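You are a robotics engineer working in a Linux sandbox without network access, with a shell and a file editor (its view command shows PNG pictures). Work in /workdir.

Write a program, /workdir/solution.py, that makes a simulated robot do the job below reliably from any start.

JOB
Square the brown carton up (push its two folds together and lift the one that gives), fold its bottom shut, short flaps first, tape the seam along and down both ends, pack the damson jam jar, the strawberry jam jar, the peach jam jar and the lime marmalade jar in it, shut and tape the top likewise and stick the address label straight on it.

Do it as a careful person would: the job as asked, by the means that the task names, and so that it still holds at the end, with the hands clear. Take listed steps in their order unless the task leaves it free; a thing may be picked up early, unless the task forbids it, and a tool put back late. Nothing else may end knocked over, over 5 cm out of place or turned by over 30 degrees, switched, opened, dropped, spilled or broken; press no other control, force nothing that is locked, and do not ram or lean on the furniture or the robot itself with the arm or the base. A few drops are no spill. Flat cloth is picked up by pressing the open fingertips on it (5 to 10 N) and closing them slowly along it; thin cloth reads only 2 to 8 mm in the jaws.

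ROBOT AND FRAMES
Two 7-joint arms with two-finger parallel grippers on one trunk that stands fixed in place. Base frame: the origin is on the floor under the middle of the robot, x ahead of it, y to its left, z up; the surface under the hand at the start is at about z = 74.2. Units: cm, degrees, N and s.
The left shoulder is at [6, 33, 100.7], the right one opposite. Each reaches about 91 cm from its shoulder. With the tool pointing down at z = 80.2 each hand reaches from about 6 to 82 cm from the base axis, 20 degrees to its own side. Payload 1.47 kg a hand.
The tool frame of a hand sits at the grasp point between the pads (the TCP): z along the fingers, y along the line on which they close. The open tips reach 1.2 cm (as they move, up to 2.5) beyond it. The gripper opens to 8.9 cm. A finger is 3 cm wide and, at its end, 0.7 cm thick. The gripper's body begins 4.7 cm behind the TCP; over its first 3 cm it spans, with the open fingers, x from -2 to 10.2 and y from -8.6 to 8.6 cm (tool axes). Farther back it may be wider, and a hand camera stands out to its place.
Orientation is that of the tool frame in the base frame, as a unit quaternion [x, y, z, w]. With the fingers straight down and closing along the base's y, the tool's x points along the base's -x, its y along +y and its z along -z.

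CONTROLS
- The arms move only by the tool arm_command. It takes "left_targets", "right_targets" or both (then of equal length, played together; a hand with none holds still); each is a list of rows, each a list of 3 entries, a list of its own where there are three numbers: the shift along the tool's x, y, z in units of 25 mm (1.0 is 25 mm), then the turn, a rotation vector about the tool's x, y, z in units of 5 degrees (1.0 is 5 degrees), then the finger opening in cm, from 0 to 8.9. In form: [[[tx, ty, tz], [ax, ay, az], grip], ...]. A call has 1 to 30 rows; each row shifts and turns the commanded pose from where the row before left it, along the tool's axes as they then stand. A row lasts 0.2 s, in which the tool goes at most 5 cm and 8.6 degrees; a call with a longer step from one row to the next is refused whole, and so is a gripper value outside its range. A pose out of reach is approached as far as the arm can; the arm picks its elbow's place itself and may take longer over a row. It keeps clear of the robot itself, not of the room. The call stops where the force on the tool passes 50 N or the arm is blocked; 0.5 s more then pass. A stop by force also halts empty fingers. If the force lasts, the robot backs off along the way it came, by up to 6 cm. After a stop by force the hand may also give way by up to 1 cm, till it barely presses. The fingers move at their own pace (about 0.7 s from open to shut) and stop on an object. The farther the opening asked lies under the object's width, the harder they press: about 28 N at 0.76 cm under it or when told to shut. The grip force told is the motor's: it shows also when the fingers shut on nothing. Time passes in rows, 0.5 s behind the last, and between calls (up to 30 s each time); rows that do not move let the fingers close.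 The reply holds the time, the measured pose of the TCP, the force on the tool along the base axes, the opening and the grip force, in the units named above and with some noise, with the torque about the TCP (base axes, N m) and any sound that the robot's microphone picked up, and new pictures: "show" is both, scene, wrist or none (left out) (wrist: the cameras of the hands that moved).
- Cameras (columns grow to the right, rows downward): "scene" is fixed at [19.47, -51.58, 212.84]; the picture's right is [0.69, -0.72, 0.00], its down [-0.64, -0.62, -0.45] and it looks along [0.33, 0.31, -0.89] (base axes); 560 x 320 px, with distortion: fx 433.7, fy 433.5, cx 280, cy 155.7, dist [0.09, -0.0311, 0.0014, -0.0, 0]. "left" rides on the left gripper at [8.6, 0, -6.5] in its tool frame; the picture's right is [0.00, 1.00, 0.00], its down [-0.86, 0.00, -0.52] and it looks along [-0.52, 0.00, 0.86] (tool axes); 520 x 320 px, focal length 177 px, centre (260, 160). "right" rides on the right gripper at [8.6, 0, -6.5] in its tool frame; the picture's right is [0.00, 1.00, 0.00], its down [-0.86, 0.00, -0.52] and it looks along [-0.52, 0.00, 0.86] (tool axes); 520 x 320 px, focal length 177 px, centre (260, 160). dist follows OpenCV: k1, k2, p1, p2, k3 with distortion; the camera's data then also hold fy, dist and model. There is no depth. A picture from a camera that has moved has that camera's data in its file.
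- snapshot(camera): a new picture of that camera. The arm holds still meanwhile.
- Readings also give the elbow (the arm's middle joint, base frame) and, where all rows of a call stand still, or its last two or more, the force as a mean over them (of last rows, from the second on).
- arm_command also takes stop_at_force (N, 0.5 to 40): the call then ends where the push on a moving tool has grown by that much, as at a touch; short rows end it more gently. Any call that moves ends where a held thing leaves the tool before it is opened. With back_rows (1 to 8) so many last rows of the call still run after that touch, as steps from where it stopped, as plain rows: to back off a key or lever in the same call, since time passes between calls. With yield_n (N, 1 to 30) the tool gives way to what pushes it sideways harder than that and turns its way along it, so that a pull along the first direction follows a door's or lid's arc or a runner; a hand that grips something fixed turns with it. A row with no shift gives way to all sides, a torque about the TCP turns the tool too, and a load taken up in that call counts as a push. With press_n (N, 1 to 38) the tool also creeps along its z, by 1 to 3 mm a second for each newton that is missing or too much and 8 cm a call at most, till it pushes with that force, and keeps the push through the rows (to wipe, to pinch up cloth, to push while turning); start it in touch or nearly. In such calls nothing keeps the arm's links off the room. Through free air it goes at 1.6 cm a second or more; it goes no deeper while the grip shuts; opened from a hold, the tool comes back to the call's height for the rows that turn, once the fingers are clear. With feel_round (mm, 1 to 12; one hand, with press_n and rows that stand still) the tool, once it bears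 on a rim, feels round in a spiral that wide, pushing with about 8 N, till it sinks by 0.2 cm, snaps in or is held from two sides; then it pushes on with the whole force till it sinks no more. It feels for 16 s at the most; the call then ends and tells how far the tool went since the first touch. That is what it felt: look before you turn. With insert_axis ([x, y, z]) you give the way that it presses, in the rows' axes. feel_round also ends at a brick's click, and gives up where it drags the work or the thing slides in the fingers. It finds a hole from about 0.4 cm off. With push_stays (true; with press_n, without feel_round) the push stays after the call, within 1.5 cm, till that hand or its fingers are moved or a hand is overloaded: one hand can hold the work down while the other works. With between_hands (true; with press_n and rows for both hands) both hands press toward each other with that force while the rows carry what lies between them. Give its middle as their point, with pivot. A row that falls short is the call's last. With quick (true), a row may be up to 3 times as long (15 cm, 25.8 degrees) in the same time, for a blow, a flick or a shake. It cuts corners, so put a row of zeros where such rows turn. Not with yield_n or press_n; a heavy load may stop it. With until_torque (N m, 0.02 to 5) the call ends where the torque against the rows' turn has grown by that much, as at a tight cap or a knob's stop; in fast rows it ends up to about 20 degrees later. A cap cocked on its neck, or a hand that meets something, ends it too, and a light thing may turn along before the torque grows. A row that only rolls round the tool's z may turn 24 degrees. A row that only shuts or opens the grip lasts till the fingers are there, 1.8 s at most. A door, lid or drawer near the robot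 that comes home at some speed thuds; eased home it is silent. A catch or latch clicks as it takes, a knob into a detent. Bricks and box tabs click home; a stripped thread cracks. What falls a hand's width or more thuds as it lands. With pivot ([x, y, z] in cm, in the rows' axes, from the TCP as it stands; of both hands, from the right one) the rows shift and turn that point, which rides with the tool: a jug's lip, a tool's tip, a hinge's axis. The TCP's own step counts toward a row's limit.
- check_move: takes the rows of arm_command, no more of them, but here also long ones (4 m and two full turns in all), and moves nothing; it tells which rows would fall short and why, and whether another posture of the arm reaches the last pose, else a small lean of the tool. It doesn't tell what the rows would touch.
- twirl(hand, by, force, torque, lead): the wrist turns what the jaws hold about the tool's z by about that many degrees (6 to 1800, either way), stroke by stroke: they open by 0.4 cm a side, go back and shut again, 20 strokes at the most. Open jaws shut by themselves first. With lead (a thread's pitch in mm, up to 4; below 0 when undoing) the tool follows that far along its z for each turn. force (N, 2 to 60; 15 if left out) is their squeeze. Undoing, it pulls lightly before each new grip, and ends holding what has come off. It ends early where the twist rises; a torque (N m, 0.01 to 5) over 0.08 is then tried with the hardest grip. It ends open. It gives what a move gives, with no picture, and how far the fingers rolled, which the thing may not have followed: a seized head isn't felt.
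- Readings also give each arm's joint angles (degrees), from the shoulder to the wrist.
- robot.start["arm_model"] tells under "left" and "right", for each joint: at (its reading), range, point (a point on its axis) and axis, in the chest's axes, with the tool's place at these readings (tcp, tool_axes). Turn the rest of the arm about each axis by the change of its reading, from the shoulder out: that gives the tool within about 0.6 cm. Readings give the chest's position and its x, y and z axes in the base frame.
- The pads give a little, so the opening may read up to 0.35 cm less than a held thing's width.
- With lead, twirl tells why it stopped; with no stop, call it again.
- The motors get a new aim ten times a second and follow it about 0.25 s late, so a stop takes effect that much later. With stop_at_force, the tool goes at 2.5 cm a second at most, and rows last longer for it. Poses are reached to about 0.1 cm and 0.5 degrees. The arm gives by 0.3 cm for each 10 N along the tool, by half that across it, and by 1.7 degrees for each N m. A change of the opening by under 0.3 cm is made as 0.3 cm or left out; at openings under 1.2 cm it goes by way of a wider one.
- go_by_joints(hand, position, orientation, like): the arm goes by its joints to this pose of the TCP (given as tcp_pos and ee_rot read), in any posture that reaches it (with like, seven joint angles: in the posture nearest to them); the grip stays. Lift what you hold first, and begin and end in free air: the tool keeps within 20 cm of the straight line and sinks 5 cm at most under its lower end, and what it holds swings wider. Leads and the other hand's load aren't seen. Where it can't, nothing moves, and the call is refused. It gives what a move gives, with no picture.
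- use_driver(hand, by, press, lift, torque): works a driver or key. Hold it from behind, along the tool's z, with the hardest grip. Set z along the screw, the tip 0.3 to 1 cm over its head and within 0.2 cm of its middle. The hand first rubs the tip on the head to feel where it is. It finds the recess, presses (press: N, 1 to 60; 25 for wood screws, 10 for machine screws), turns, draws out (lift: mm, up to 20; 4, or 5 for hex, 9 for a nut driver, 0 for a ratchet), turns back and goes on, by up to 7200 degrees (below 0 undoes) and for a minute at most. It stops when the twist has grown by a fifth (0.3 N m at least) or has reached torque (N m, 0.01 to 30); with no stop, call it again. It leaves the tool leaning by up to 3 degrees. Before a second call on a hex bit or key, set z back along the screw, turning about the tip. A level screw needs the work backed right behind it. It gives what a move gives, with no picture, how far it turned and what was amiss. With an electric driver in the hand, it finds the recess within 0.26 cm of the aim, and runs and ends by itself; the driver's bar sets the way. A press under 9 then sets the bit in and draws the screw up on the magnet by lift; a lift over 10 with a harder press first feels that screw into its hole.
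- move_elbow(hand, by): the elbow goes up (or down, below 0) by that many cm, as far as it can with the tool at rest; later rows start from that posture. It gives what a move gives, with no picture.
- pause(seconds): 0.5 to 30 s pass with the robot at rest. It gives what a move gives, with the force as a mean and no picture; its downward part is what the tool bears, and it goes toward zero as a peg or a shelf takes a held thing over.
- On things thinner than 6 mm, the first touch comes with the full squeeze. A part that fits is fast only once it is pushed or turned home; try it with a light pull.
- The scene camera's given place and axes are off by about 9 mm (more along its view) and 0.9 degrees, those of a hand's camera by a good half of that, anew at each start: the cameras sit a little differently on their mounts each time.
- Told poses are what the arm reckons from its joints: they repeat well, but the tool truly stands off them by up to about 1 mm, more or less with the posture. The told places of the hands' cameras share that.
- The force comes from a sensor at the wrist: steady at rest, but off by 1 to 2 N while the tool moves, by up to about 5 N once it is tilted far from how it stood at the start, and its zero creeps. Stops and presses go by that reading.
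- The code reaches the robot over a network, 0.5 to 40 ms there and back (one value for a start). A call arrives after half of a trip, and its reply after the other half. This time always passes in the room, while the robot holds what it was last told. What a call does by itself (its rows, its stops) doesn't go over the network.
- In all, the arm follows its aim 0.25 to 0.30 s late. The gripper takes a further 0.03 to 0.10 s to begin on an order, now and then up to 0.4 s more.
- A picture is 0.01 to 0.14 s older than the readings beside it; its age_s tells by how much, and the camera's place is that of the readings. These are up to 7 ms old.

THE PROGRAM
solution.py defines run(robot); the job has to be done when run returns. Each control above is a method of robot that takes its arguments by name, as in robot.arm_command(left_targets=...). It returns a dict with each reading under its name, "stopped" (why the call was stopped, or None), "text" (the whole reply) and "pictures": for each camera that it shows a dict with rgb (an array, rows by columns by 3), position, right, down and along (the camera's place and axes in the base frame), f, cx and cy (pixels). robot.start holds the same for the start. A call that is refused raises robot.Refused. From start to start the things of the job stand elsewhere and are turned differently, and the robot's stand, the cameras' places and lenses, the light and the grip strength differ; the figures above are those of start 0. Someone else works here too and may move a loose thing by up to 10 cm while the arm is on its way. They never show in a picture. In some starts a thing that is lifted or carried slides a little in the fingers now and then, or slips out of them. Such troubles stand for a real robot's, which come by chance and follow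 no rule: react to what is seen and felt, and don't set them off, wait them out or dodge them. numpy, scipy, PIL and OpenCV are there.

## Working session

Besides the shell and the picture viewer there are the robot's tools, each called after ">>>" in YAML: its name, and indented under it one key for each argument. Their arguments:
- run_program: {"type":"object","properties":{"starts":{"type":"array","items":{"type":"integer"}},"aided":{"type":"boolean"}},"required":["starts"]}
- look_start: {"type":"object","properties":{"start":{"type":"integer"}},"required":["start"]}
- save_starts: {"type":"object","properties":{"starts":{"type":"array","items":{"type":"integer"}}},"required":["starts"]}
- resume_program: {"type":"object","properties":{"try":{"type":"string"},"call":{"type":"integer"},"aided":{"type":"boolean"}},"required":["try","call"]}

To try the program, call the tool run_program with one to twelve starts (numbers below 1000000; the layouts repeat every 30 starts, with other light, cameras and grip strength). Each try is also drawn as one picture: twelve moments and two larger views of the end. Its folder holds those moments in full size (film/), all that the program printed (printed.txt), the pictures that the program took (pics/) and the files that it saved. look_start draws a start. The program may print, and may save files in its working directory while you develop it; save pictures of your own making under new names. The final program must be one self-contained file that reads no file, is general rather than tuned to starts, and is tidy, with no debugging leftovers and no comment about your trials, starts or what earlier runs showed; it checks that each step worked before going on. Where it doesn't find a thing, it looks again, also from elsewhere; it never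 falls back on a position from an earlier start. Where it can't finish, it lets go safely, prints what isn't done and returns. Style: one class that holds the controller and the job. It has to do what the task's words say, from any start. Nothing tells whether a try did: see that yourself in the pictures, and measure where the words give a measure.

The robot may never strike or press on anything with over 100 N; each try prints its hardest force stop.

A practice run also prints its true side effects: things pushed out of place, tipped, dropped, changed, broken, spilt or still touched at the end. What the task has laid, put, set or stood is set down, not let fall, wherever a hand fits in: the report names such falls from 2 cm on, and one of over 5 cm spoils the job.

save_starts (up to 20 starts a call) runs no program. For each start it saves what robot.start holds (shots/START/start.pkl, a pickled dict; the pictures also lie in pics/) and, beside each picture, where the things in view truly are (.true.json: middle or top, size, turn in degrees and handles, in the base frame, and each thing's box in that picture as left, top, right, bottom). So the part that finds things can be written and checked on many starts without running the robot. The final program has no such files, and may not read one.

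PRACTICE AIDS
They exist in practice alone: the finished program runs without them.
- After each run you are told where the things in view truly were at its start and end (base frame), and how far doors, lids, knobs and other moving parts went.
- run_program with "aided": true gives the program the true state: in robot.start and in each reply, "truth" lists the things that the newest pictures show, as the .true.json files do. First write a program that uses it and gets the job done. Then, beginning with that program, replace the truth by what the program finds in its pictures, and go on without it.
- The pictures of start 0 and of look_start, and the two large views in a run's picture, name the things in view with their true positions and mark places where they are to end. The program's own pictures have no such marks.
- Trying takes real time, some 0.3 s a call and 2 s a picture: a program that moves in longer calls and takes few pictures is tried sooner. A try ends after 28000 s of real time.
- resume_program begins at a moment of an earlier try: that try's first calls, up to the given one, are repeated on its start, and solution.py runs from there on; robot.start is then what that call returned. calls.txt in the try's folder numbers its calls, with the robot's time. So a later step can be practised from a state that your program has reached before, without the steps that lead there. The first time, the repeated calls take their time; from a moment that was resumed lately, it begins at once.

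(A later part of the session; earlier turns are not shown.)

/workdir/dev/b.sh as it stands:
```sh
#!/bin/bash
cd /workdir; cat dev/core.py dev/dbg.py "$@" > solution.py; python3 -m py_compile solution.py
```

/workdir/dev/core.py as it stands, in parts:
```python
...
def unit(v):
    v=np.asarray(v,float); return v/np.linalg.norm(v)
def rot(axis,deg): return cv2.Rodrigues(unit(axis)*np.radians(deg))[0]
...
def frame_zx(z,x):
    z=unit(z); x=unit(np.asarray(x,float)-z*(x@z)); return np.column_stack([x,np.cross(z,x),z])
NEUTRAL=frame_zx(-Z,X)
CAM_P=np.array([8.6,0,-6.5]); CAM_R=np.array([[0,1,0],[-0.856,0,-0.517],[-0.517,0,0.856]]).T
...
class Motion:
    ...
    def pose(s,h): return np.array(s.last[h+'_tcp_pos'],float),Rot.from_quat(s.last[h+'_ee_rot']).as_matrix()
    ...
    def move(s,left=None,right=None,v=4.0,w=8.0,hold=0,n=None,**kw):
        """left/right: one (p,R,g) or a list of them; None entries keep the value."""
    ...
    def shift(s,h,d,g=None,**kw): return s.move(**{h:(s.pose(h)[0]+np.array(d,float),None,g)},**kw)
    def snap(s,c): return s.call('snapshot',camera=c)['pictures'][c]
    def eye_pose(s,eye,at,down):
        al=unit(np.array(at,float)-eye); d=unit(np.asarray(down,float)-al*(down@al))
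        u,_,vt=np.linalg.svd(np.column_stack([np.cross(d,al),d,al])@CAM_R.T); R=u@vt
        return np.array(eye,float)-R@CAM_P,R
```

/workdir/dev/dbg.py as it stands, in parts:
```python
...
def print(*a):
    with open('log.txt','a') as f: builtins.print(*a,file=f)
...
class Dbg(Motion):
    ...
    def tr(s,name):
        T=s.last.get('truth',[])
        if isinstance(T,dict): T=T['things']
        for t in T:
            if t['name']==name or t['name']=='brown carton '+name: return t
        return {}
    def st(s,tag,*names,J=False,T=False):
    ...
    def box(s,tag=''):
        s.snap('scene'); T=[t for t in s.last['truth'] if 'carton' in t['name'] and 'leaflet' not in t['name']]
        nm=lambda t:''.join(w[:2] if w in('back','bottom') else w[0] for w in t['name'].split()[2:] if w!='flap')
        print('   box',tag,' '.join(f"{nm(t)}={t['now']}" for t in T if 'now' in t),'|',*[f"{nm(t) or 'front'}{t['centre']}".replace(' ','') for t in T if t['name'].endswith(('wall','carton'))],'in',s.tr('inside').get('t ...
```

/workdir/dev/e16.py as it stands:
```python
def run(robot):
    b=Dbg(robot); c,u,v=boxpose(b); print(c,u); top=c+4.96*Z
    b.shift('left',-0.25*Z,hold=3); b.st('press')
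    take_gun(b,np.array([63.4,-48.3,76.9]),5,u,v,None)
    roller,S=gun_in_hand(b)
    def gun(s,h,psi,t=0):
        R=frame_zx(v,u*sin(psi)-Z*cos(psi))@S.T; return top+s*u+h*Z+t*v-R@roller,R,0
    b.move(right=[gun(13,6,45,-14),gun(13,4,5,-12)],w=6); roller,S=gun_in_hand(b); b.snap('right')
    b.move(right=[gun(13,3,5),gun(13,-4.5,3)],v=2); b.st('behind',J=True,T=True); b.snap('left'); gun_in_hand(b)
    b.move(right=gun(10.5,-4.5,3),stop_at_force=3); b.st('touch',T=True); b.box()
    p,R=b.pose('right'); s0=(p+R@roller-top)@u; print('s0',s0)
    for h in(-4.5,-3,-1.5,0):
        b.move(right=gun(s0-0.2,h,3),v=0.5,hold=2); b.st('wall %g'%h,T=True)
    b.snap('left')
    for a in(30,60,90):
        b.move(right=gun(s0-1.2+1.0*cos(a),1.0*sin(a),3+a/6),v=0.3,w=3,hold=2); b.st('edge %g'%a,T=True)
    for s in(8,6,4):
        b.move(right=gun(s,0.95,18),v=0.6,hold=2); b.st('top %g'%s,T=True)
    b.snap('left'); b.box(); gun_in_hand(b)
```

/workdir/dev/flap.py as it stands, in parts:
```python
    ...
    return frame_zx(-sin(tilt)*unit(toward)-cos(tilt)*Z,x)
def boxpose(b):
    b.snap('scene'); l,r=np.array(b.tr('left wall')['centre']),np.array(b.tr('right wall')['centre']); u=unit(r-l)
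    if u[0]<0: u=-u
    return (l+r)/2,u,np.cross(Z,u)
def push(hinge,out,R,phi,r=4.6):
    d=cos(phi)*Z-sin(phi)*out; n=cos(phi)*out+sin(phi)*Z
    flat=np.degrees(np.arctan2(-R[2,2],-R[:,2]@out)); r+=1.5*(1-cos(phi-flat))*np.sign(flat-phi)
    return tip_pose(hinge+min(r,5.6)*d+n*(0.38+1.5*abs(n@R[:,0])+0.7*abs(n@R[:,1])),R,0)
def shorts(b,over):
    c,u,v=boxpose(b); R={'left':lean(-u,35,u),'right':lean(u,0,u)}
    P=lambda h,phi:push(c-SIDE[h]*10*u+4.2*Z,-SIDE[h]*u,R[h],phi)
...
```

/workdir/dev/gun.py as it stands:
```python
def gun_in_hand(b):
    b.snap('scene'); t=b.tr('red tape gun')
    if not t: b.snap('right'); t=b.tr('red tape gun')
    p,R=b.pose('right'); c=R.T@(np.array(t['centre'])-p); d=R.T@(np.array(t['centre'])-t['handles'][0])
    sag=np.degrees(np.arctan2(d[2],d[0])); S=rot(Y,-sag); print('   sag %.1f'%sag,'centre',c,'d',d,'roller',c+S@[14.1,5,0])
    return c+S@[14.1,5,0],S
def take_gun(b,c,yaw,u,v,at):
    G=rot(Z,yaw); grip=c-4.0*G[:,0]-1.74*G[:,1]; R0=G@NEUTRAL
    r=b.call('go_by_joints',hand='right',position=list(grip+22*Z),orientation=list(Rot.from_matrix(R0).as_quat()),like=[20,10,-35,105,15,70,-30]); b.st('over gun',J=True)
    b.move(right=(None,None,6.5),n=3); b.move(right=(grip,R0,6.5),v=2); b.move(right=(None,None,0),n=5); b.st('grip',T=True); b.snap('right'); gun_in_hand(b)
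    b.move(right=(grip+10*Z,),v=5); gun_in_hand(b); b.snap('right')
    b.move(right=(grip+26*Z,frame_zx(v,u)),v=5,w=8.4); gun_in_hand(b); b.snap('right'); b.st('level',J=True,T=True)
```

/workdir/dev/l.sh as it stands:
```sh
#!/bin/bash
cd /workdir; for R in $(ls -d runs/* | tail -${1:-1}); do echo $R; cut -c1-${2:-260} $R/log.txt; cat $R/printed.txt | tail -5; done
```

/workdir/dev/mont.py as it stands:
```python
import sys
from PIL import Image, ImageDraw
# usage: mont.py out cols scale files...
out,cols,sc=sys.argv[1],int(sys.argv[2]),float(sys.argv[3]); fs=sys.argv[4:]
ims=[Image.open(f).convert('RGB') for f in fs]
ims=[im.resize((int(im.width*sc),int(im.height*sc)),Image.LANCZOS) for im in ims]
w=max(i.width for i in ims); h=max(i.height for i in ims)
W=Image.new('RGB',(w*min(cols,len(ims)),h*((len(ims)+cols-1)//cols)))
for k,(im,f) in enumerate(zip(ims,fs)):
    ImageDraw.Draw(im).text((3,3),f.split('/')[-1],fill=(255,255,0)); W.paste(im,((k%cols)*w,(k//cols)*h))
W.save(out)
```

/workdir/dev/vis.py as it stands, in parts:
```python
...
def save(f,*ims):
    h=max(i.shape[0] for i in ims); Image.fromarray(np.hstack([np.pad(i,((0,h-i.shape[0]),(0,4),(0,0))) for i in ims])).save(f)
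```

>>> resume_program:
  try: "029_start0"
  call: 99
  aided: true

```text
start 0: the program crashed; ended at 149 s after 1 calls; force stops 0; side effects: jam carton back bottom is still touched; jam carton front bottom is still touched; picture: runs/030_start0/film.png
truly, at the start (base frame, cm): brown carton middle [60.0, -11.0, 74.4], turned -90.0 degrees; damson jam jar middle [53.1, 16.0, 77.1], turned -117.0 degrees; brown carton inside top [56.0, -11.0, 81.5], turned -90.0 degrees; strawberry jam jar middle [47.0, 5.7, 77.2], turned 133.0 degrees; peach jam jar middle [49.5, 25.4, 77.1], turned 138.0 degrees; lime marmalade jar middle [63.3, 19.9, 77.1], turned 174.0 degrees; address label middle [71.0, 13.0, 81.5], turned -90.0 degrees; brown carton left bottom flap middle [52.3, -8.0, 75.0], turned to 0.0 degrees (shut 90.0, open 0.0); brown carton front bottom flap middle [51.9, -11.0, 74.4], turned to 0.0 degrees (shut 90.0, open 0.0); brown carton back bottom flap middle [51.9, -25.0, 75.3], turned to 0.0 degrees (shut 90.0, open 0.0); brown carton left wall middle [60.0, -8.0, 75.0], turned to 2.0 degrees (shut 90.0, open 0.0); brown carton back wall middle [60.0, -25.0, 75.3], turned to 178.0 degrees (shut 90.0, open 0.0); brown carton left top flap middle [67.7, -8.0, 75.0], turned to 0.0 degrees (shut 90.0, open 0.0); brown carton front top flap middle [68.1, -11.0, 74.4], turned to 0.0 degrees (shut 90.0, open 0.0); brown carton back top flap middle [68.1, -25.0, 75.3], turned to 0.0 degrees (shut 90.0, open 0.0)
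truly, at the end (base frame, cm): brown carton middle [53.7, -23.7, 85.9], turned -21.0 degrees; damson jam jar middle [53.1, 16.0, 77.1], turned -117.0 degrees; brown carton inside top [56.3, -17.0, 89.8], turned -21.0 degrees; strawberry jam jar middle [47.0, 5.6, 77.2], turned 131.0 degrees; peach jam jar middle [49.5, 25.4, 77.1], turned 138.0 degrees; lime marmalade jar middle [63.3, 19.9, 77.1], turned 174.0 degrees; address label middle [71.0, 13.0, 81.5], turned -90.0 degrees; brown carton left bottom flap middle [50.3, -14.8, 90.0], turned to 89.7 degrees (shut 90.0, open 0.0); brown carton left wall middle [47.0, -13.4, 85.8], turned to 88.1 degrees (shut 90.0, open 0.0); brown carton front bottom flap middle [55.0, -20.4, 90.4], turned to 89.8 degrees (shut 90.0, open 0.0); brown carton back bottom flap middle [58.0, -13.8, 90.4], turned to 89.9 degrees (shut 90.0, open 0.0); brown carton back wall middle [59.3, -10.5, 85.9], turned to 91.9 degrees (shut 90.0, open 0.0); brown carton right bottom flap middle [62.7, -19.4, 90.1], turned to 89.7 degrees (shut 90.0, open 0.0); brown carton left top flap middle [47.0, -13.4, 78.1], turned to 0.0 degrees (shut 90.0, open 0.0); brown carton front top flap middle [53.7, -23.7, 77.7], turned to 0.2 degrees (shut 90.0, open 0.0); brown carton right wall middle [66.0, -20.8, 85.9], turned to 88.1 degrees (shut 90.0, open 0.0)
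truly, parts that move: brown carton left bottom flap turns from 90 (shut) to 0 (open) degrees: 0 at the start, 0 to 90.1 on the way, 89.7 at the end; brown carton front bottom flap turns from 90 (shut) to 0 (open) degrees: 0 at the start, 0 to 90.2 on the way, 89.8 at the end; brown carton back bottom flap turns from 90 (shut) to 0 (open) degrees: 0 at the start, -0.3 to 90.1 on the way, 89.9 at the end; brown carton left wall turns from 90 (shut) to 0 (open) degrees: 2 at the start, 2 to 89.5 on the way, 88.1 at the end; brown carton back wall turns from 90 (shut) to 0 (open) degrees: 178 at the start, 90.5 to 178 on the way, 91.9 at the end; brown carton left top flap turns from 90 (shut) to 0 (open) degrees: 0 at the start, 0 to 0 on the way, 0 at the end; brown carton front top flap turns from 90 (shut) to 0 (open) degrees: 0 at the start, -0.6 to 1.1 on the way, 0.2 at the end; brown carton back top flap turns from 90 (shut) to 0 (open) degrees: 0 at the start, 0 to 1.5 on the way, 1.5 at the end
Traceback (most recent call last):
  File "solution.py", line 171, in run
    b=Dbg(robot); c,u,v=boxpose(b); print(c,u); top=c+4.96*Z
                        ~~~~~~~^^^
  File "solution.py", line 115, in boxpose
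    b.snap('scene'); l,r=np.array(b.tr('left wall')['centre']),np.array(b.tr('right wall')['centre']); u=unit(r-l)
                                                                        ~~~~~~~~~~~~~~~~~~^^^^^^^^^^
KeyError: 'centre'
```

```bash
cd /workdir; dev/l.sh 1 220 | sed 's/| .* in /| in /'; R=$(ls -d runs/* | tail -1); python3 dev/mont.py v/a.png 4 0.9 $R/pics/*_right.png $R/pics/*_left.png $(ls $R/pics/*_scene.png | tail -1)
```

```text
runs/030_start0
                        ~~~~~~~^^^
  File "solution.py", line 115, in boxpose
    b.snap('scene'); l,r=np.array(b.tr('left wall')['centre']),np.array(b.tr('right wall')['centre']); u=unit(r-l)
                                                                        ~~~~~~~~~~~~~~~~~~^^^^^^^^^^
KeyError: 'centre'cut: runs/030_start0/log.txt: No such file or directory
Traceback (most recent call last):
  File "/workdir/dev/mont.py", line 5, in <module>
    ims=[Image.open(f).convert('RGB') for f in fs]
         ~~~~~~~~~~^^^
FileNotFoundError: [Errno 2] No such file or directory: 'runs/030_start0/pics/*_right.png'
```

View /workdir/v/a.png

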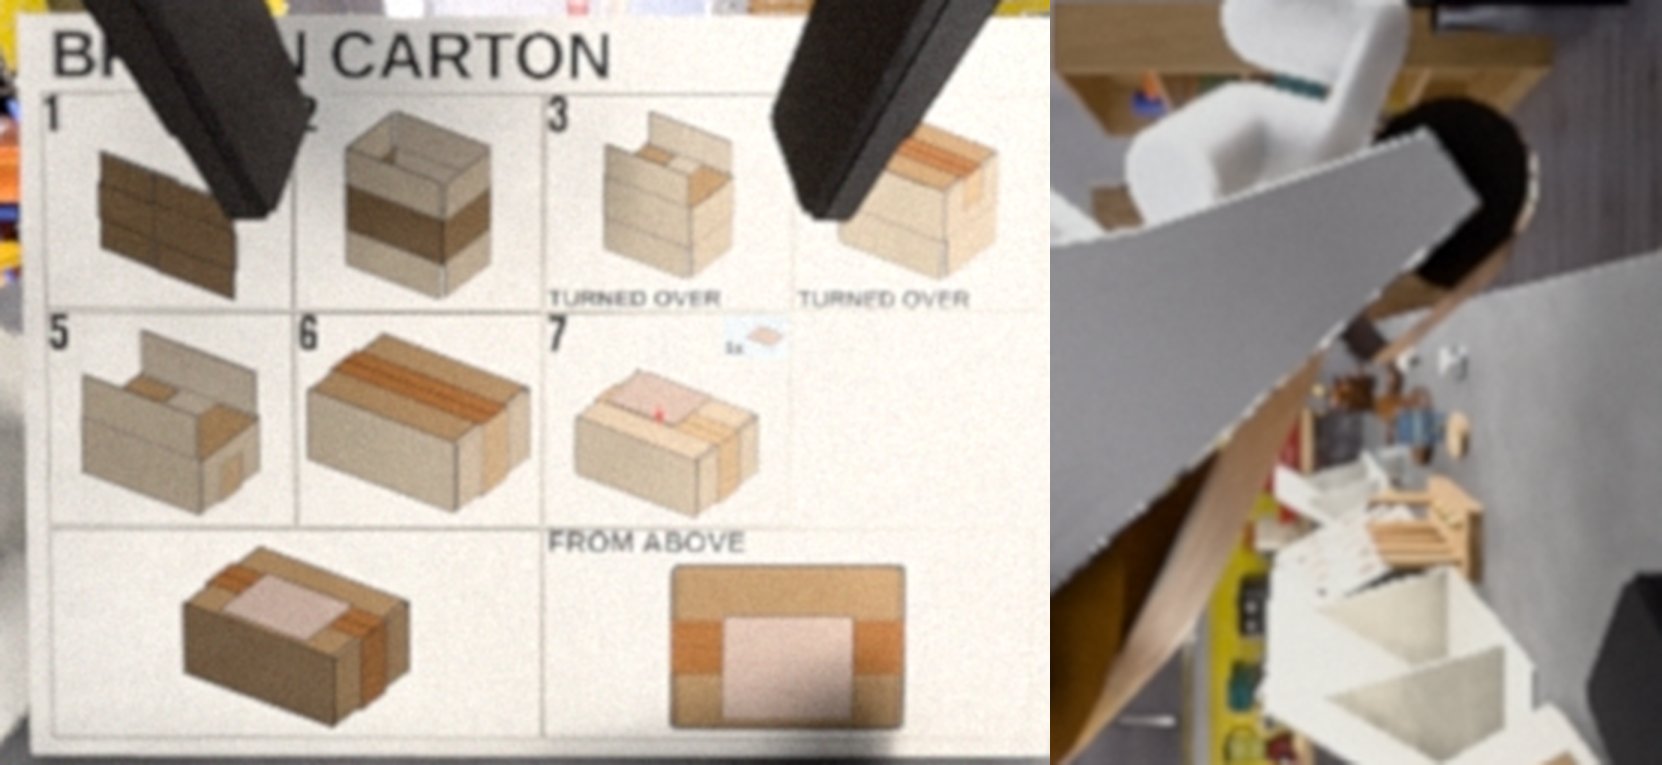

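```bash
cd /workdir; python3 - <<'E'
s=open('dev/flap.py').read()
a=s.index('def boxpose'); e=s.index('def push')
s=s[:a]+'''def boxpose(b):
    seen={}
    for cam in('scene','left','right'):
        b.snap(cam); seen.update({k:b.tr(k) for k in('left wall','right wall','back wall','brown carton','inside') if b.tr(k)})
        for p,q,k in(('left wall','right wall',0),('brown carton','back wall',90)):
            if p in seen and q in seen:
                l,r=np.array(seen[p]['centre']),np.array(seen[q]['centre']); u=unit(r-l) if k==0 else rot(Z,seen[p]['yaw'])@X
                if u[0]<0: u=-u
                return (l+r)/2,u,np.cross(Z,u)
'''+s[e:]
open('dev/flap.py','w').write(s)
E
dev/b.sh dev/flap.py dev/gun.py dev/e16.py
cat > dev/m.sh <<'E'
#!/bin/bash
# montage of the last run's pictures: m.sh cols scale glob...
cd /workdir; R=$(ls -d runs/* | tail -1); c=$1; s=$2; shift 2; F=""
for g in "$@"; do F="$F $(ls $R/pics/$g 2>/dev/null)"; done; rm -f v/a.png; python3 dev/mont.py v/a.png $c $s $F
E
chmod +x dev/m.sh
```

```text
(no output)
```

>>> resume_program:
  try: "029_start0"
  call: 99
  aided: true

```text
start 0: the program ran to its end; ended at 191 s after 37 calls; force stops 0; side effects: jam carton back bottom is still touched; jam carton front bottom is still touched; jp gun is still touched; picture: runs/031_start0/film.png
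truly, at the start (base frame, cm): brown carton middle [60.0, -11.0, 74.4], turned -90.0 degrees; damson jam jar middle [53.1, 16.0, 77.1], turned -117.0 degrees; brown carton inside top [56.0, -11.0, 81.5], turned -90.0 degrees; strawberry jam jar middle [47.0, 5.7, 77.2], turned 133.0 degrees; peach jam jar middle [49.5, 25.4, 77.1], turned 138.0 degrees; lime marmalade jar middle [63.3, 19.9, 77.1], turned 174.0 degrees; address label middle [71.0, 13.0, 81.5], turned -90.0 degrees; brown carton left bottom flap middle [52.3, -8.0, 75.0], turned to 0.0 degrees (shut 90.0, open 0.0); brown carton front bottom flap middle [51.9, -11.0, 74.4], turned to 0.0 degrees (shut 90.0, open 0.0); brown carton back bottom flap middle [51.9, -25.0, 75.3], turned to 0.0 degrees (shut 90.0, open 0.0); brown carton left wall middle [60.0, -8.0, 75.0], turned to 2.0 degrees (shut 90.0, open 0.0); brown carton back wall middle [60.0, -25.0, 75.3], turned to 178.0 degrees (shut 90.0, open 0.0); brown carton left top flap middle [67.7, -8.0, 75.0], turned to 0.0 degrees (shut 90.0, open 0.0); brown carton front top flap middle [68.1, -11.0, 74.4], turned to 0.0 degrees (shut 90.0, open 0.0); brown carton back top flap middle [68.1, -25.0, 75.3], turned to 0.0 degrees (shut 90.0, open 0.0)
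truly, at the end (base frame, cm): brown carton middle [53.7, -23.8, 85.8], turned -21.0 degrees; damson jam jar middle [53.1, 16.0, 77.1], turned -117.0 degrees; brown carton inside top [56.3, -17.1, 89.8], turned -21.0 degrees; strawberry jam jar middle [47.0, 5.6, 77.2], turned 131.0 degrees; peach jam jar middle [49.5, 25.4, 77.1], turned 138.0 degrees; lime marmalade jar middle [63.3, 19.9, 77.1], turned 174.0 degrees; address label middle [71.0, 13.0, 81.5], turned -90.0 degrees; brown carton left bottom flap middle [50.3, -14.9, 90.0], turned to 89.6 degrees (shut 90.0, open 0.0); red tape gun middle [60.7, -18.8, 106.9], turned -22.0 degrees; brown carton front bottom flap middle [55.0, -20.5, 90.5], turned to 89.3 degrees (shut 90.0, open 0.0); brown carton left wall middle [47.0, -13.5, 85.8], turned to 88.0 degrees (shut 90.0, open 0.0); brown carton back bottom flap middle [58.0, -13.9, 90.5], turned to 89.3 degrees (shut 90.0, open 0.0); brown carton back wall middle [59.3, -10.6, 85.8], turned to 92.0 degrees (shut 90.0, open 0.0); brown carton left top flap middle [47.0, -13.5, 78.1], turned to 0.0 degrees (shut 90.0, open 0.0); brown carton front top flap middle [53.7, -23.8, 77.7], turned to 0.9 degrees (shut 90.0, open 0.0); label feeder middle [73.6, 13.0, 77.7], turned -90.0 degrees
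truly, parts that move: brown carton left bottom flap turns from 90 (shut) to 0 (open) degrees: 0 at the start, 0 to 90 on the way, 89.6 at the end; brown carton front bottom flap turns from 90 (shut) to 0 (open) degrees: 0 at the start, 0 to 90.3 on the way, 89.3 at the end; brown carton back bottom flap turns from 90 (shut) to 0 (open) degrees: 0 at the start, 0 to 90.3 on the way, 89.3 at the end; brown carton left wall turns from 90 (shut) to 0 (open) degrees: 2 at the start, 2 to 88.1 on the way, 88 at the end; brown carton back wall turns from 90 (shut) to 0 (open) degrees: 178 at the start, 91.9 to 178 on the way, 92 at the end; brown carton left top flap turns from 90 (shut) to 0 (open) degrees: 0 at the start, 0 to 0 on the way, 0 at the end; brown carton front top flap turns from 90 (shut) to 0 (open) degrees: 0 at the start, 0 to 1 on the way, 0.9 at the end; brown carton back top flap turns from 90 (shut) to 0 (open) degrees: 0 at the start, 0 to 0 on the way, 0 at the end
```

```bash
cd /workdir; dev/l.sh 1 220 | sed 's/| .* in /| in /'; dev/m.sh 4 0.9 '*_right.png' '*_left.png'
```

```text
runs/031_start0
[ 56.5  -17.1   85.85] [ 0.93 -0.36  0.  ]
2 press L [51.8,-15.3,91.9] F [0.8,0.0,10.8] w3.6 R [55.6,-29.9,102.7] F [0.2,-0.2,0.5] w0.0
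3 over gun L [51.8,-15.3,91.9] F [1.2,-0.2,10.4] w3.6 [-82,-29,123,117,-45,0,77] R [59.6,-50.4,96.4] F [-0.6,0.0,0.1] w0.0 [7,19,-30,90,10,72,-29]
6 grip L [51.8,-15.3,91.8] F [0.9,-0.1,10.5] w3.6 T [0.04,-0.08,-0.01] R [59.5,-50.3,74.5] F [-1.4,0.4,1.0] w2.2 T [0.16,0.02,0.06]
   sag -0.1 centre [ 3.96 -1.78  0.06] d [ 9.39 -1.78 -0.02] roller [18.06  3.22  0.02]
   sag 0.3 centre [ 4.02 -1.8   0.11] d [ 9.39 -1.78  0.04] roller [18.12  3.2   0.17]
   sag 0.8 centre [ 3.99 -1.76  0.15] d [ 9.32 -1.7   0.13] roller [18.09  3.24  0.34]
14 level L [51.8,-15.4,91.8] F [0.8,-0.2,10.5] w3.6 T [0.02,-0.08,-0.04] [-82,-29,123,117,-45,0,77] R [60.4,-48.2,102.8] F [1.3,-0.3,-3.6] w2.2 T [0.01,0.27,0.2] [-37,38,-10,87,81,113,-38]
   sag 0.8 centre [ 3.99 -1.76  0.15] d [ 9.32 -1.7   0.13] roller [18.09  3.24  0.34]
   sag 1.5 centre [ 4.02 -1.73  0.17] d [ 9.38 -1.76  0.25] roller [18.12  3.27  0.54]
19 behind L [51.8,-15.4,91.8] F [1.0,-0.6,10.4] w3.6 T [0.03,-0.07,-0.01] [-82,-29,123,117,-45,0,77] R [71.5,-20.4,104.6] F [1.4,-0.3,-3.5] w2.2 T [-0.05,0.13,0.21] [-11,29,0,97,94,81,50]
   sag 1.3 centre [ 4.   -1.77  0.16] d [ 9.31 -1.75  0.21] roller [18.09  3.23  0.48]
22 touch L [51.8,-15.4,92.2] F [-0.6,1.0,5.6] w3.6 T [0.01,0.05,0.01] R [70.2,-19.9,104.7] F [1.5,-0.7,-4.0] w2.2 T [-0.03,0.03,0.19]
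   box  lbo=89.6 fbo=86.9 lw=88.1 babo=86.9 baw=91.9 rbo=89.6 lt=0.0 ft=0.9 | in [56.3, -17.1, 89.8] -21.0
s0 11.611282107141278
24 wall -4.5 L [51.8,-15.4,92.2] F [-1.0,1.2,5.8] w3.6 T [0.04,0.05,0.02] R [70.3,-19.9,104.5] F [4.7,-1.4,-3.2] w2.2 T [-0.31,-0.46,0.16]
25 wall -3 L [51.8,-15.4,92.2] F [-1.1,1.6,5.8] w3.6 T [0.02,0.06,-0.02] R [70.2,-19.9,106.0] F [4.7,-1.8,-3.7] w2.2 T [-0.37,-0.56,0.11]
26 wall -1.5 L [51.8,-15.4,92.2] F [-1.4,1.8,5.9] w3.6 T [0.02,0.05,-0.02] R [70.2,-19.8,107.6] F [5.3,-2.0,-4.0] w2.2 T [-0.31,-0.58,0.21]
27 wall 0 L [51.8,-15.4,92.2] F [-1.0,1.5,5.8] w3.6 T [0.02,0.06,-0.02] R [70.1,-19.7,109.2] F [3.0,-1.0,-1.5] w2.2 T [-0.18,-0.15,0.19]
29 edge 30 L [51.8,-15.4,92.2] F [-1.0,1.3,5.7] w3.6 T [0.02,0.04,-0.01] R [68.6,-19.2,109.6] F [1.7,-0.3,-3.2] w2.2 T [-0.11,0.1,0.21]
30 edge 60 L [51.8,-15.4,92.2] F [-0.9,1.2,5.9] w3.6 T [0.02,0.04,-0.02] R [66.7,-18.5,110.1] F [1.3,-0.2,-3.7] w2.2 T [-0.03,0.16,0.21]
31 edge 90 L [51.8,-15.4,92.1] F [-0.1,0.6,4.2] w3.6 T [-0.05,0.08,-0.04] R [64.7,-17.8,110.1] F [3.2,-0.9,-1.3] w2.2 T [-0.04,-0.19,0.25]
32 top 8 L [51.8,-15.4,92.0] F [0.7,-0.3,2.8] w3.6 T [0.0,0.04,-0.03] R [62.5,-16.9,110.1] F [2.0,-0.9,3.4] w2.2 T [-0.16,-0.14,0.19]
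33 top 6 L [51.8,-15.4,92.0] F [0.5,-0.5,2.9] w3.6 T [0.01,0.02,-0.02] R [60.6,-16.1,110.1] F [2.3,-0.6,4.1] w2.2 T [-0.1,-0.19,0.22]
34 top 4 L [51.8,-15.4,92.0] F [0.7,-0.6,3.1] w3.6 T [0.02,0.04,-0.03] R [58.9,-15.5,110.1] F [2.4,-1.1,6.9] w2.2 T [-0.21,-0.3,0.21]
   box  lbo=89.6 fbo=89.3 lw=88.0 babo=89.3 baw=92.0 lt=0.0 ft=0.9 | in [56.3, -17.1, 89.8] -21.0
   sag 1.2 centre [ 3.98 -1.7   0.15] d [ 9.34 -1.72  0.19] roller [18.08  3.3   0.43]
```

View /workdir/v/a.png

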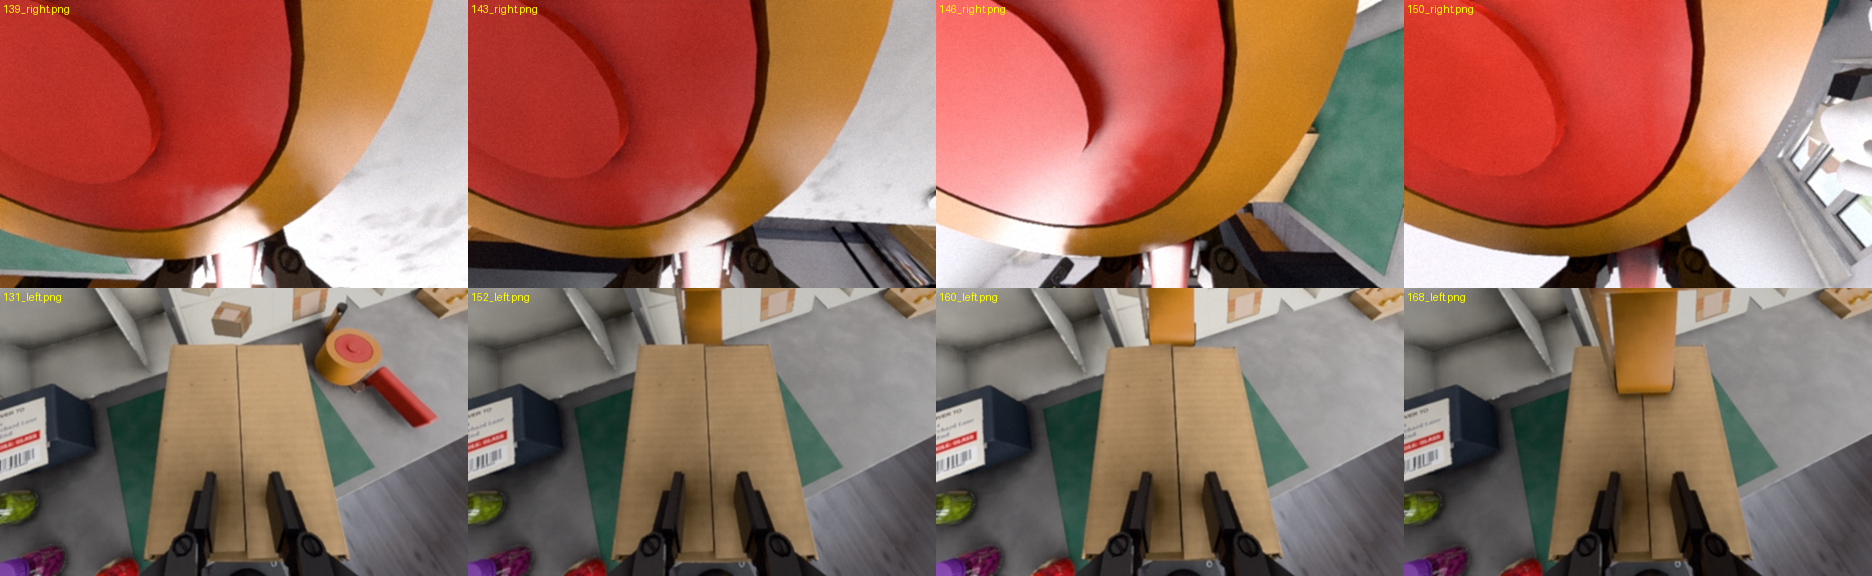

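```bash
cd /workdir; R=runs/031_start0; python3 -c "
from PIL import Image
im=Image.open('$R/film.png'); print(im.size); w,h=im.size; im.crop((0,int(h*0.55),w,h)).save('v/a.png')"; tail -5 $R/calls.txt
```

```text
(1280, 1000)
132 188.9 s arm_command
133 190.5 s arm_command
134 190.5 s snapshot
135 190.5 s snapshot
136 190.5 s snapshot
```

View /workdir/v/a.png

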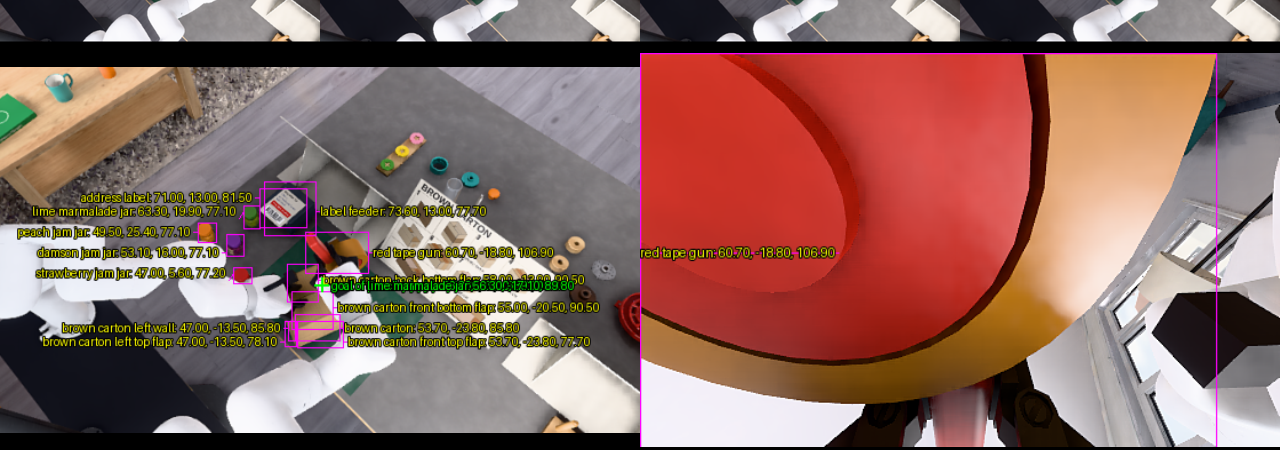

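```bash
cd /workdir
cat > dev/e17.py <<'E'
def run(robot):
    b=Dbg(robot); u=rot(Z,-21)@X; v=np.cross(Z,u); top=np.array([56.5,-17.2,90.76])
    b.shift('left',3*Z-3*u,v=1.5)
    b.move(left=[(b.pose('left')[0]+14*v+4*Z,),(*b.eye_pose(top+9*u+11*v+9*Z,top+8*u,-Z),0)]); b.st('eye',J=True); b.snap('left'); b.box()
    b.move(left=(*b.eye_pose(top+16*u+12*v+7*Z,top+10*u-1*Z,-Z),0)); b.st('eye',J=True); b.snap('left')
E
dev/b.sh dev/flap.py dev/gun.py dev/e17.py
```

```text
(no output)
```

>>> resume_program:
  try: "031_start0"
  call: 136
  aided: true

```text
start 0: the program ran to its end; ended at 199 s after 6 calls; force stops 0; side effects: jam carton back bottom is still touched; jp gun is still touched; picture: runs/032_start0/film.png
truly, at the start (base frame, cm): brown carton middle [60.0, -11.0, 74.4], turned -90.0 degrees; damson jam jar middle [53.1, 16.0, 77.1], turned -117.0 degrees; brown carton inside top [56.0, -11.0, 81.5], turned -90.0 degrees; strawberry jam jar middle [47.0, 5.7, 77.2], turned 133.0 degrees; peach jam jar middle [49.5, 25.4, 77.1], turned 138.0 degrees; lime marmalade jar middle [63.3, 19.9, 77.1], turned 174.0 degrees; address label middle [71.0, 13.0, 81.5], turned -90.0 degrees; brown carton left bottom flap middle [52.3, -8.0, 75.0], turned to 0.0 degrees (shut 90.0, open 0.0); brown carton front bottom flap middle [51.9, -11.0, 74.4], turned to 0.0 degrees (shut 90.0, open 0.0); brown carton back bottom flap middle [51.9, -25.0, 75.3], turned to 0.0 degrees (shut 90.0, open 0.0); brown carton left wall middle [60.0, -8.0, 75.0], turned to 2.0 degrees (shut 90.0, open 0.0); brown carton back wall middle [60.0, -25.0, 75.3], turned to 178.0 degrees (shut 90.0, open 0.0); brown carton left top flap middle [67.7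, -8.0, 75.0], turned to 0.0 degrees (shut 90.0, open 0.0); brown carton front top flap middle [68.1, -11.0, 74.4], turned to 0.0 degrees (shut 90.0, open 0.0); brown carton back top flap middle [68.1, -25.0, 75.3], turned to 0.0 degrees (shut 90.0, open 0.0)
truly, at the end (base frame, cm): brown carton middle [47.9, -12.7, 88.0], turned -60.0 degrees; damson jam jar middle [53.1, 16.0, 77.1], turned -117.0 degrees; brown carton inside top [54.7, -10.1, 91.9], turned -60.0 degrees; strawberry jam jar middle [47.0, 5.6, 77.2], turned 131.0 degrees; peach jam jar middle [49.5, 25.4, 77.1], turned 138.0 degrees; lime marmalade jar middle [63.3, 19.9, 77.1], turned 174.0 degrees; address label middle [71.0, 13.0, 81.5], turned -90.0 degrees; brown carton right bottom flap middle [58.0, -15.8, 90.3], turned to 89.6 degrees (shut 90.0, open 0.0); brown carton back bottom flap middle [58.1, -8.8, 92.5], turned to 87.4 degrees (shut 90.0, open 0.0); brown carton back wall middle [60.6, -5.9, 88.0], turned to 91.7 degrees (shut 90.0, open 0.0); red tape gun middle [61.1, -20.7, 101.1], turned -44.0 degrees; brown carton front bottom flap middle [51.2, -12.9, 94.5], turned to 52.3 degrees (shut 90.0, open 0.0); brown carton left bottom flap middle [51.5, -4.8, 93.8], turned to 89.4 degrees (shut 90.0, open 0.0); brown carton back top flap middle [59.6, -4.0, 80.1], turned to -0.8 degrees (shut 90.0, open 0.0); brown carton left wall middle [49.4, -0.8, 90.7], turned to 88.3 degrees (shut 90.0, open 0.0); brown carton front top flap middle [47.0, -10.8, 80.1], turned to 1.0 degrees (shut 90.0, open 0.0)
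truly, parts that move: brown carton left bottom flap turns from 90 (shut) to 0 (open) degrees: 0 at the start, 0 to 90 on the way, 89.4 at the end; brown carton front bottom flap turns from 90 (shut) to 0 (open) degrees: 0 at the start, 0 to 90.3 on the way, 52.3 at the end; brown carton back bottom flap turns from 90 (shut) to 0 (open) degrees: 0 at the start, 0 to 90.3 on the way, 87.4 at the end; brown carton left wall turns from 90 (shut) to 0 (open) degrees: 2 at the start, 2 to 90.6 on the way, 88.3 at the end; brown carton back wall turns from 90 (shut) to 0 (open) degrees: 178 at the start, 89.4 to 178 on the way, 91.7 at the end; brown carton left top flap turns from 90 (shut) to 0 (open) degrees: 0 at the start, 0 to 0 on the way, 0 at the end; brown carton front top flap turns from 90 (shut) to 0 (open) degrees: 0 at the start, 0 to 1 on the way, 1 at the end; brown carton back top flap turns from 90 (shut) to 0 (open) degrees: 0 at the start, -0.8 to 0 on the way, -0.8 at the end
```

```bash
cd /workdir; dev/l.sh 1 220 | sed 's/| .* in /| in /'; dev/m.sh 2 1.7 '*_left.png'
```

```text
runs/032_start0
  !! 2  ['left hand out of reach, approached as far as the arm can: row 26 (row 26: the arm is stretched; short by 0.4 cm and 1.0 degrees)'] [[11.0, 93.5, 98.9, 19.8, -24.5, 81.9, -83.5]]
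2 eye L [64.2,-15.8,91.6] F [1.1,-0.7,13.8] w0.0 [11,93,98,19,-24,81,-83] R [58.3,-15.4,109.6] F [2.0,-2.0,-3.1] w2.2 [-10,0,1,127,96,78,33]
   box  rbo=89.6 babo=87.4 baw=91.6 rw=88.4 fbo=52.3 lbo=89.4 bat=-0.8 rt=0.6 | in [54.7, -10.1, 91.9] -60.0
  !! 5  ['left hand out of reach, approached as far as the arm can: row 1 (row 1: the arm is stretched; short by 0.8 cm and 3.0 degrees)'] [[11.0, 93.5, 98.9, 19.8, -24.5, 81.9, -83.5]]
5 eye L [64.2,-15.8,91.6] F [0.8,-0.8,14.0] w0.0 [11,93,98,19,-24,81,-83] R [58.3,-15.4,109.6] F [2.0,-2.0,-2.4] w2.2 [-10,0,1,127,96,78,33]
```

View /workdir/v/a.png

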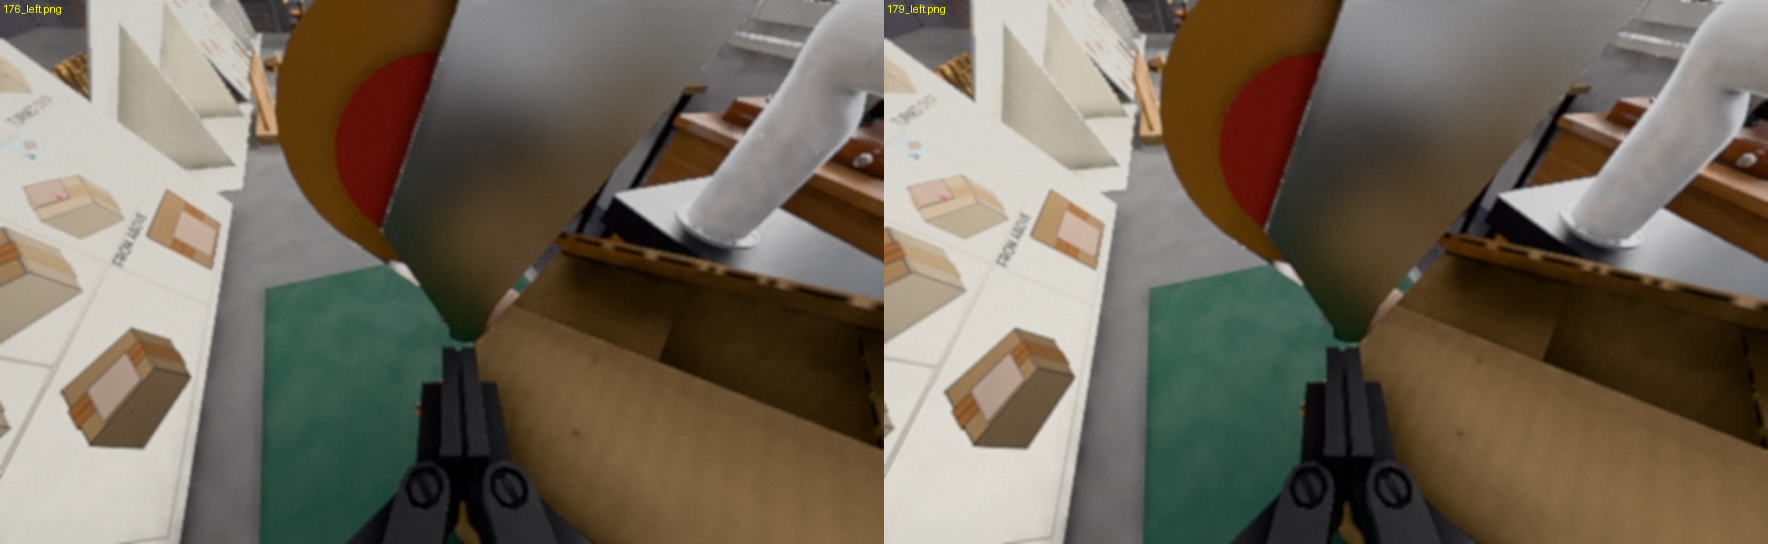

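```bash
cd /workdir; python3 dev/mont.py v/a.png 3 1.2 runs/004_start0/pics/004_right.png runs/005_start0/pics/00[268]_right.png runs/006_start0/pics/00[468]_right.png runs/006_start0/pics/01[03]_right.png
```

```text
(no output)
```

View /workdir/v/a.png

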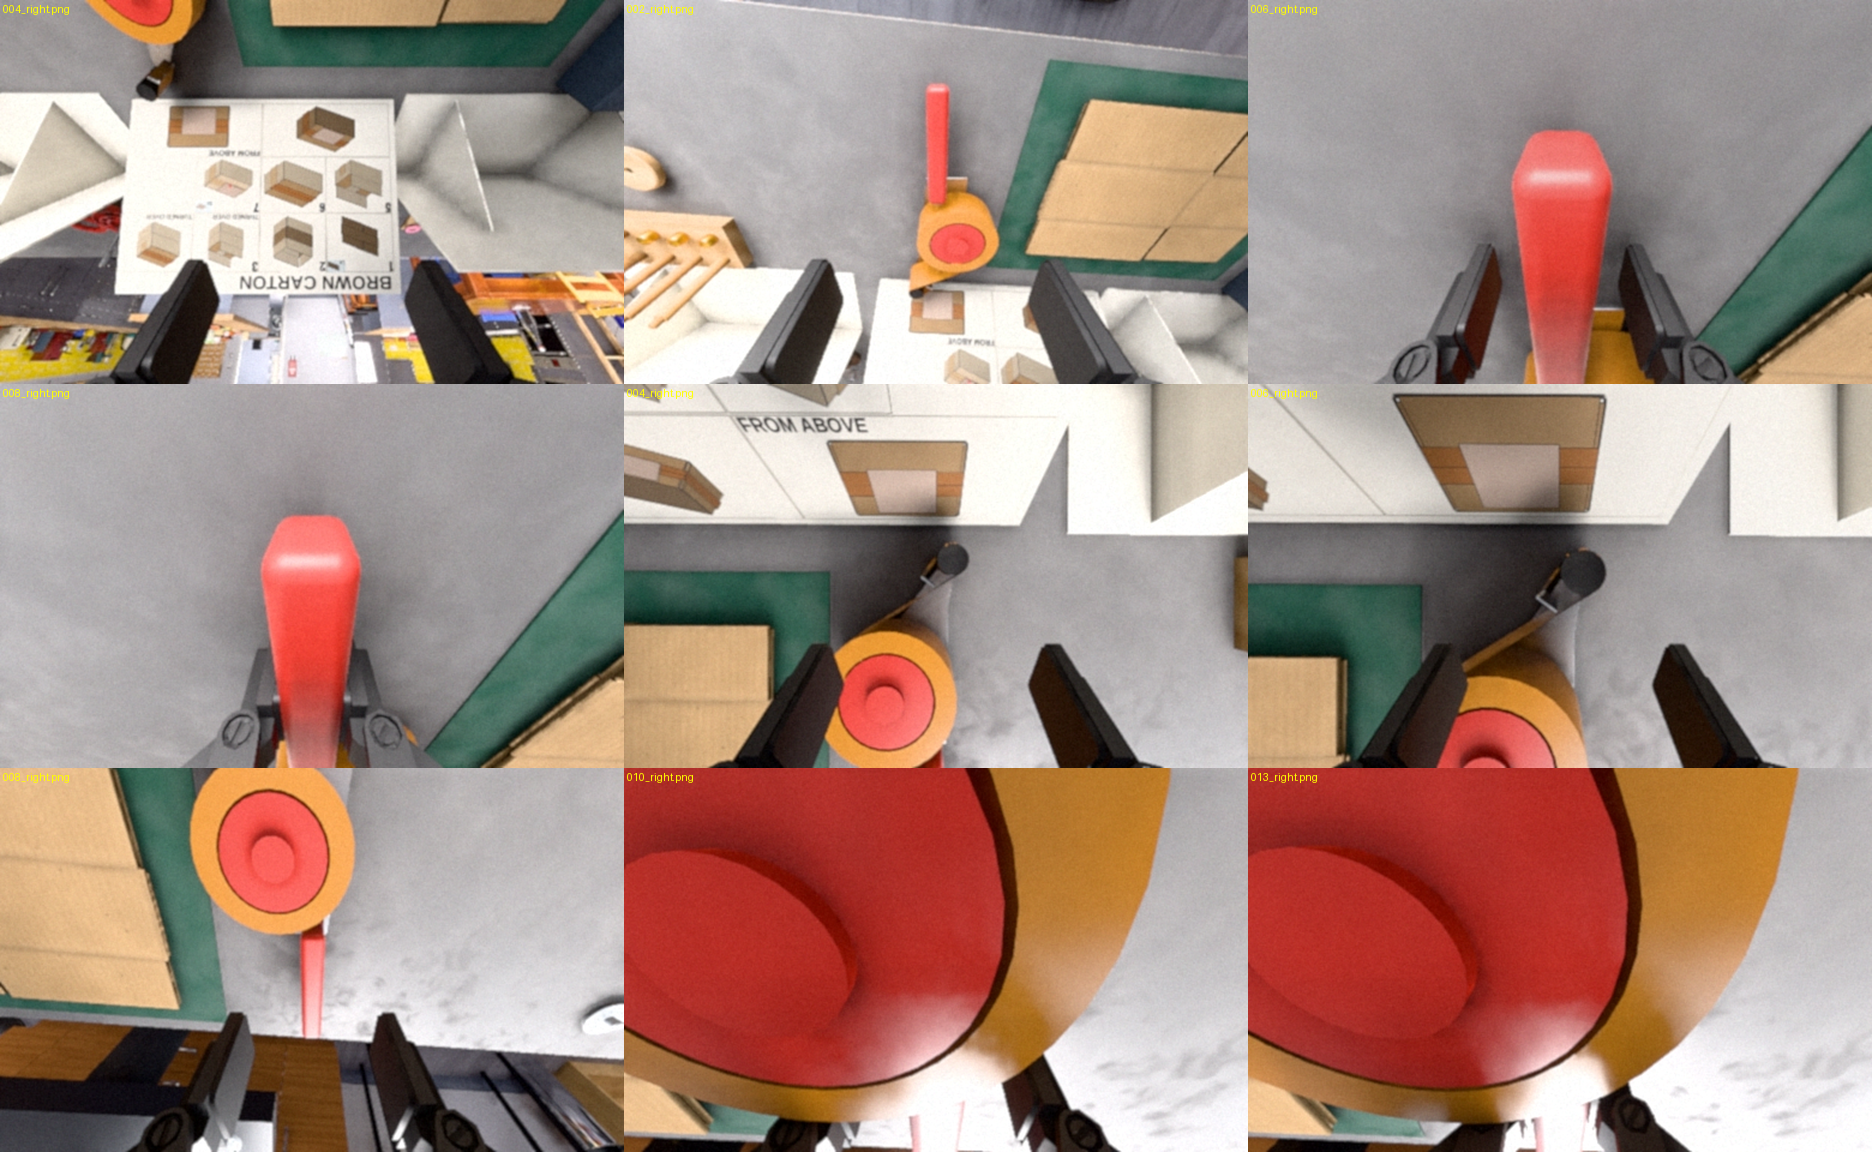

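```bash
cd /workdir
cat > dev/e18.py <<'E'
def run(robot):
    b=Dbg(robot); G=rot(Z,5); u,w=G[:,0],G[:,1]; c=np.array([63.4,-48.3,76.9]); ro=c+14.1*u-5*w
    def cam(e,xdir):
        R=frame_zx(-Z,xdir); return e-R@CAM_P,R,8.9
    b.move(right=[([55,-55,104],NEUTRAL)])
    for e,x in((ro+[0,0,7.5],w),(ro-1.5*u+2*w+[0,0,7.5],w),(ro-3*u+3.5*w+[0,0,7.8],w),(ro-2*u-2*w+[0,0,7.5],w)):
        P=cam(e,x); b.move(right=[(P[0]+8*Z,P[1],8.9),P]); b.st('v',J=True); b.snap('right')
    b.shift('right',14*Z)
    b.move(right=(*b.eye_pose(ro-1*u+12*w+8*Z,ro-2*u+2*w,-Z),8.9)); b.st('v',J=True); b.snap('right')
E
python3 - <<'E'
s=open('/workdir/dev/e18.py').read()
s=s[:s.index("    b.shift('right',14*Z)")]
open('/workdir/dev/e18.py','w').write(s)
E
dev/b.sh dev/e18.py
```

```text
(no output)
```

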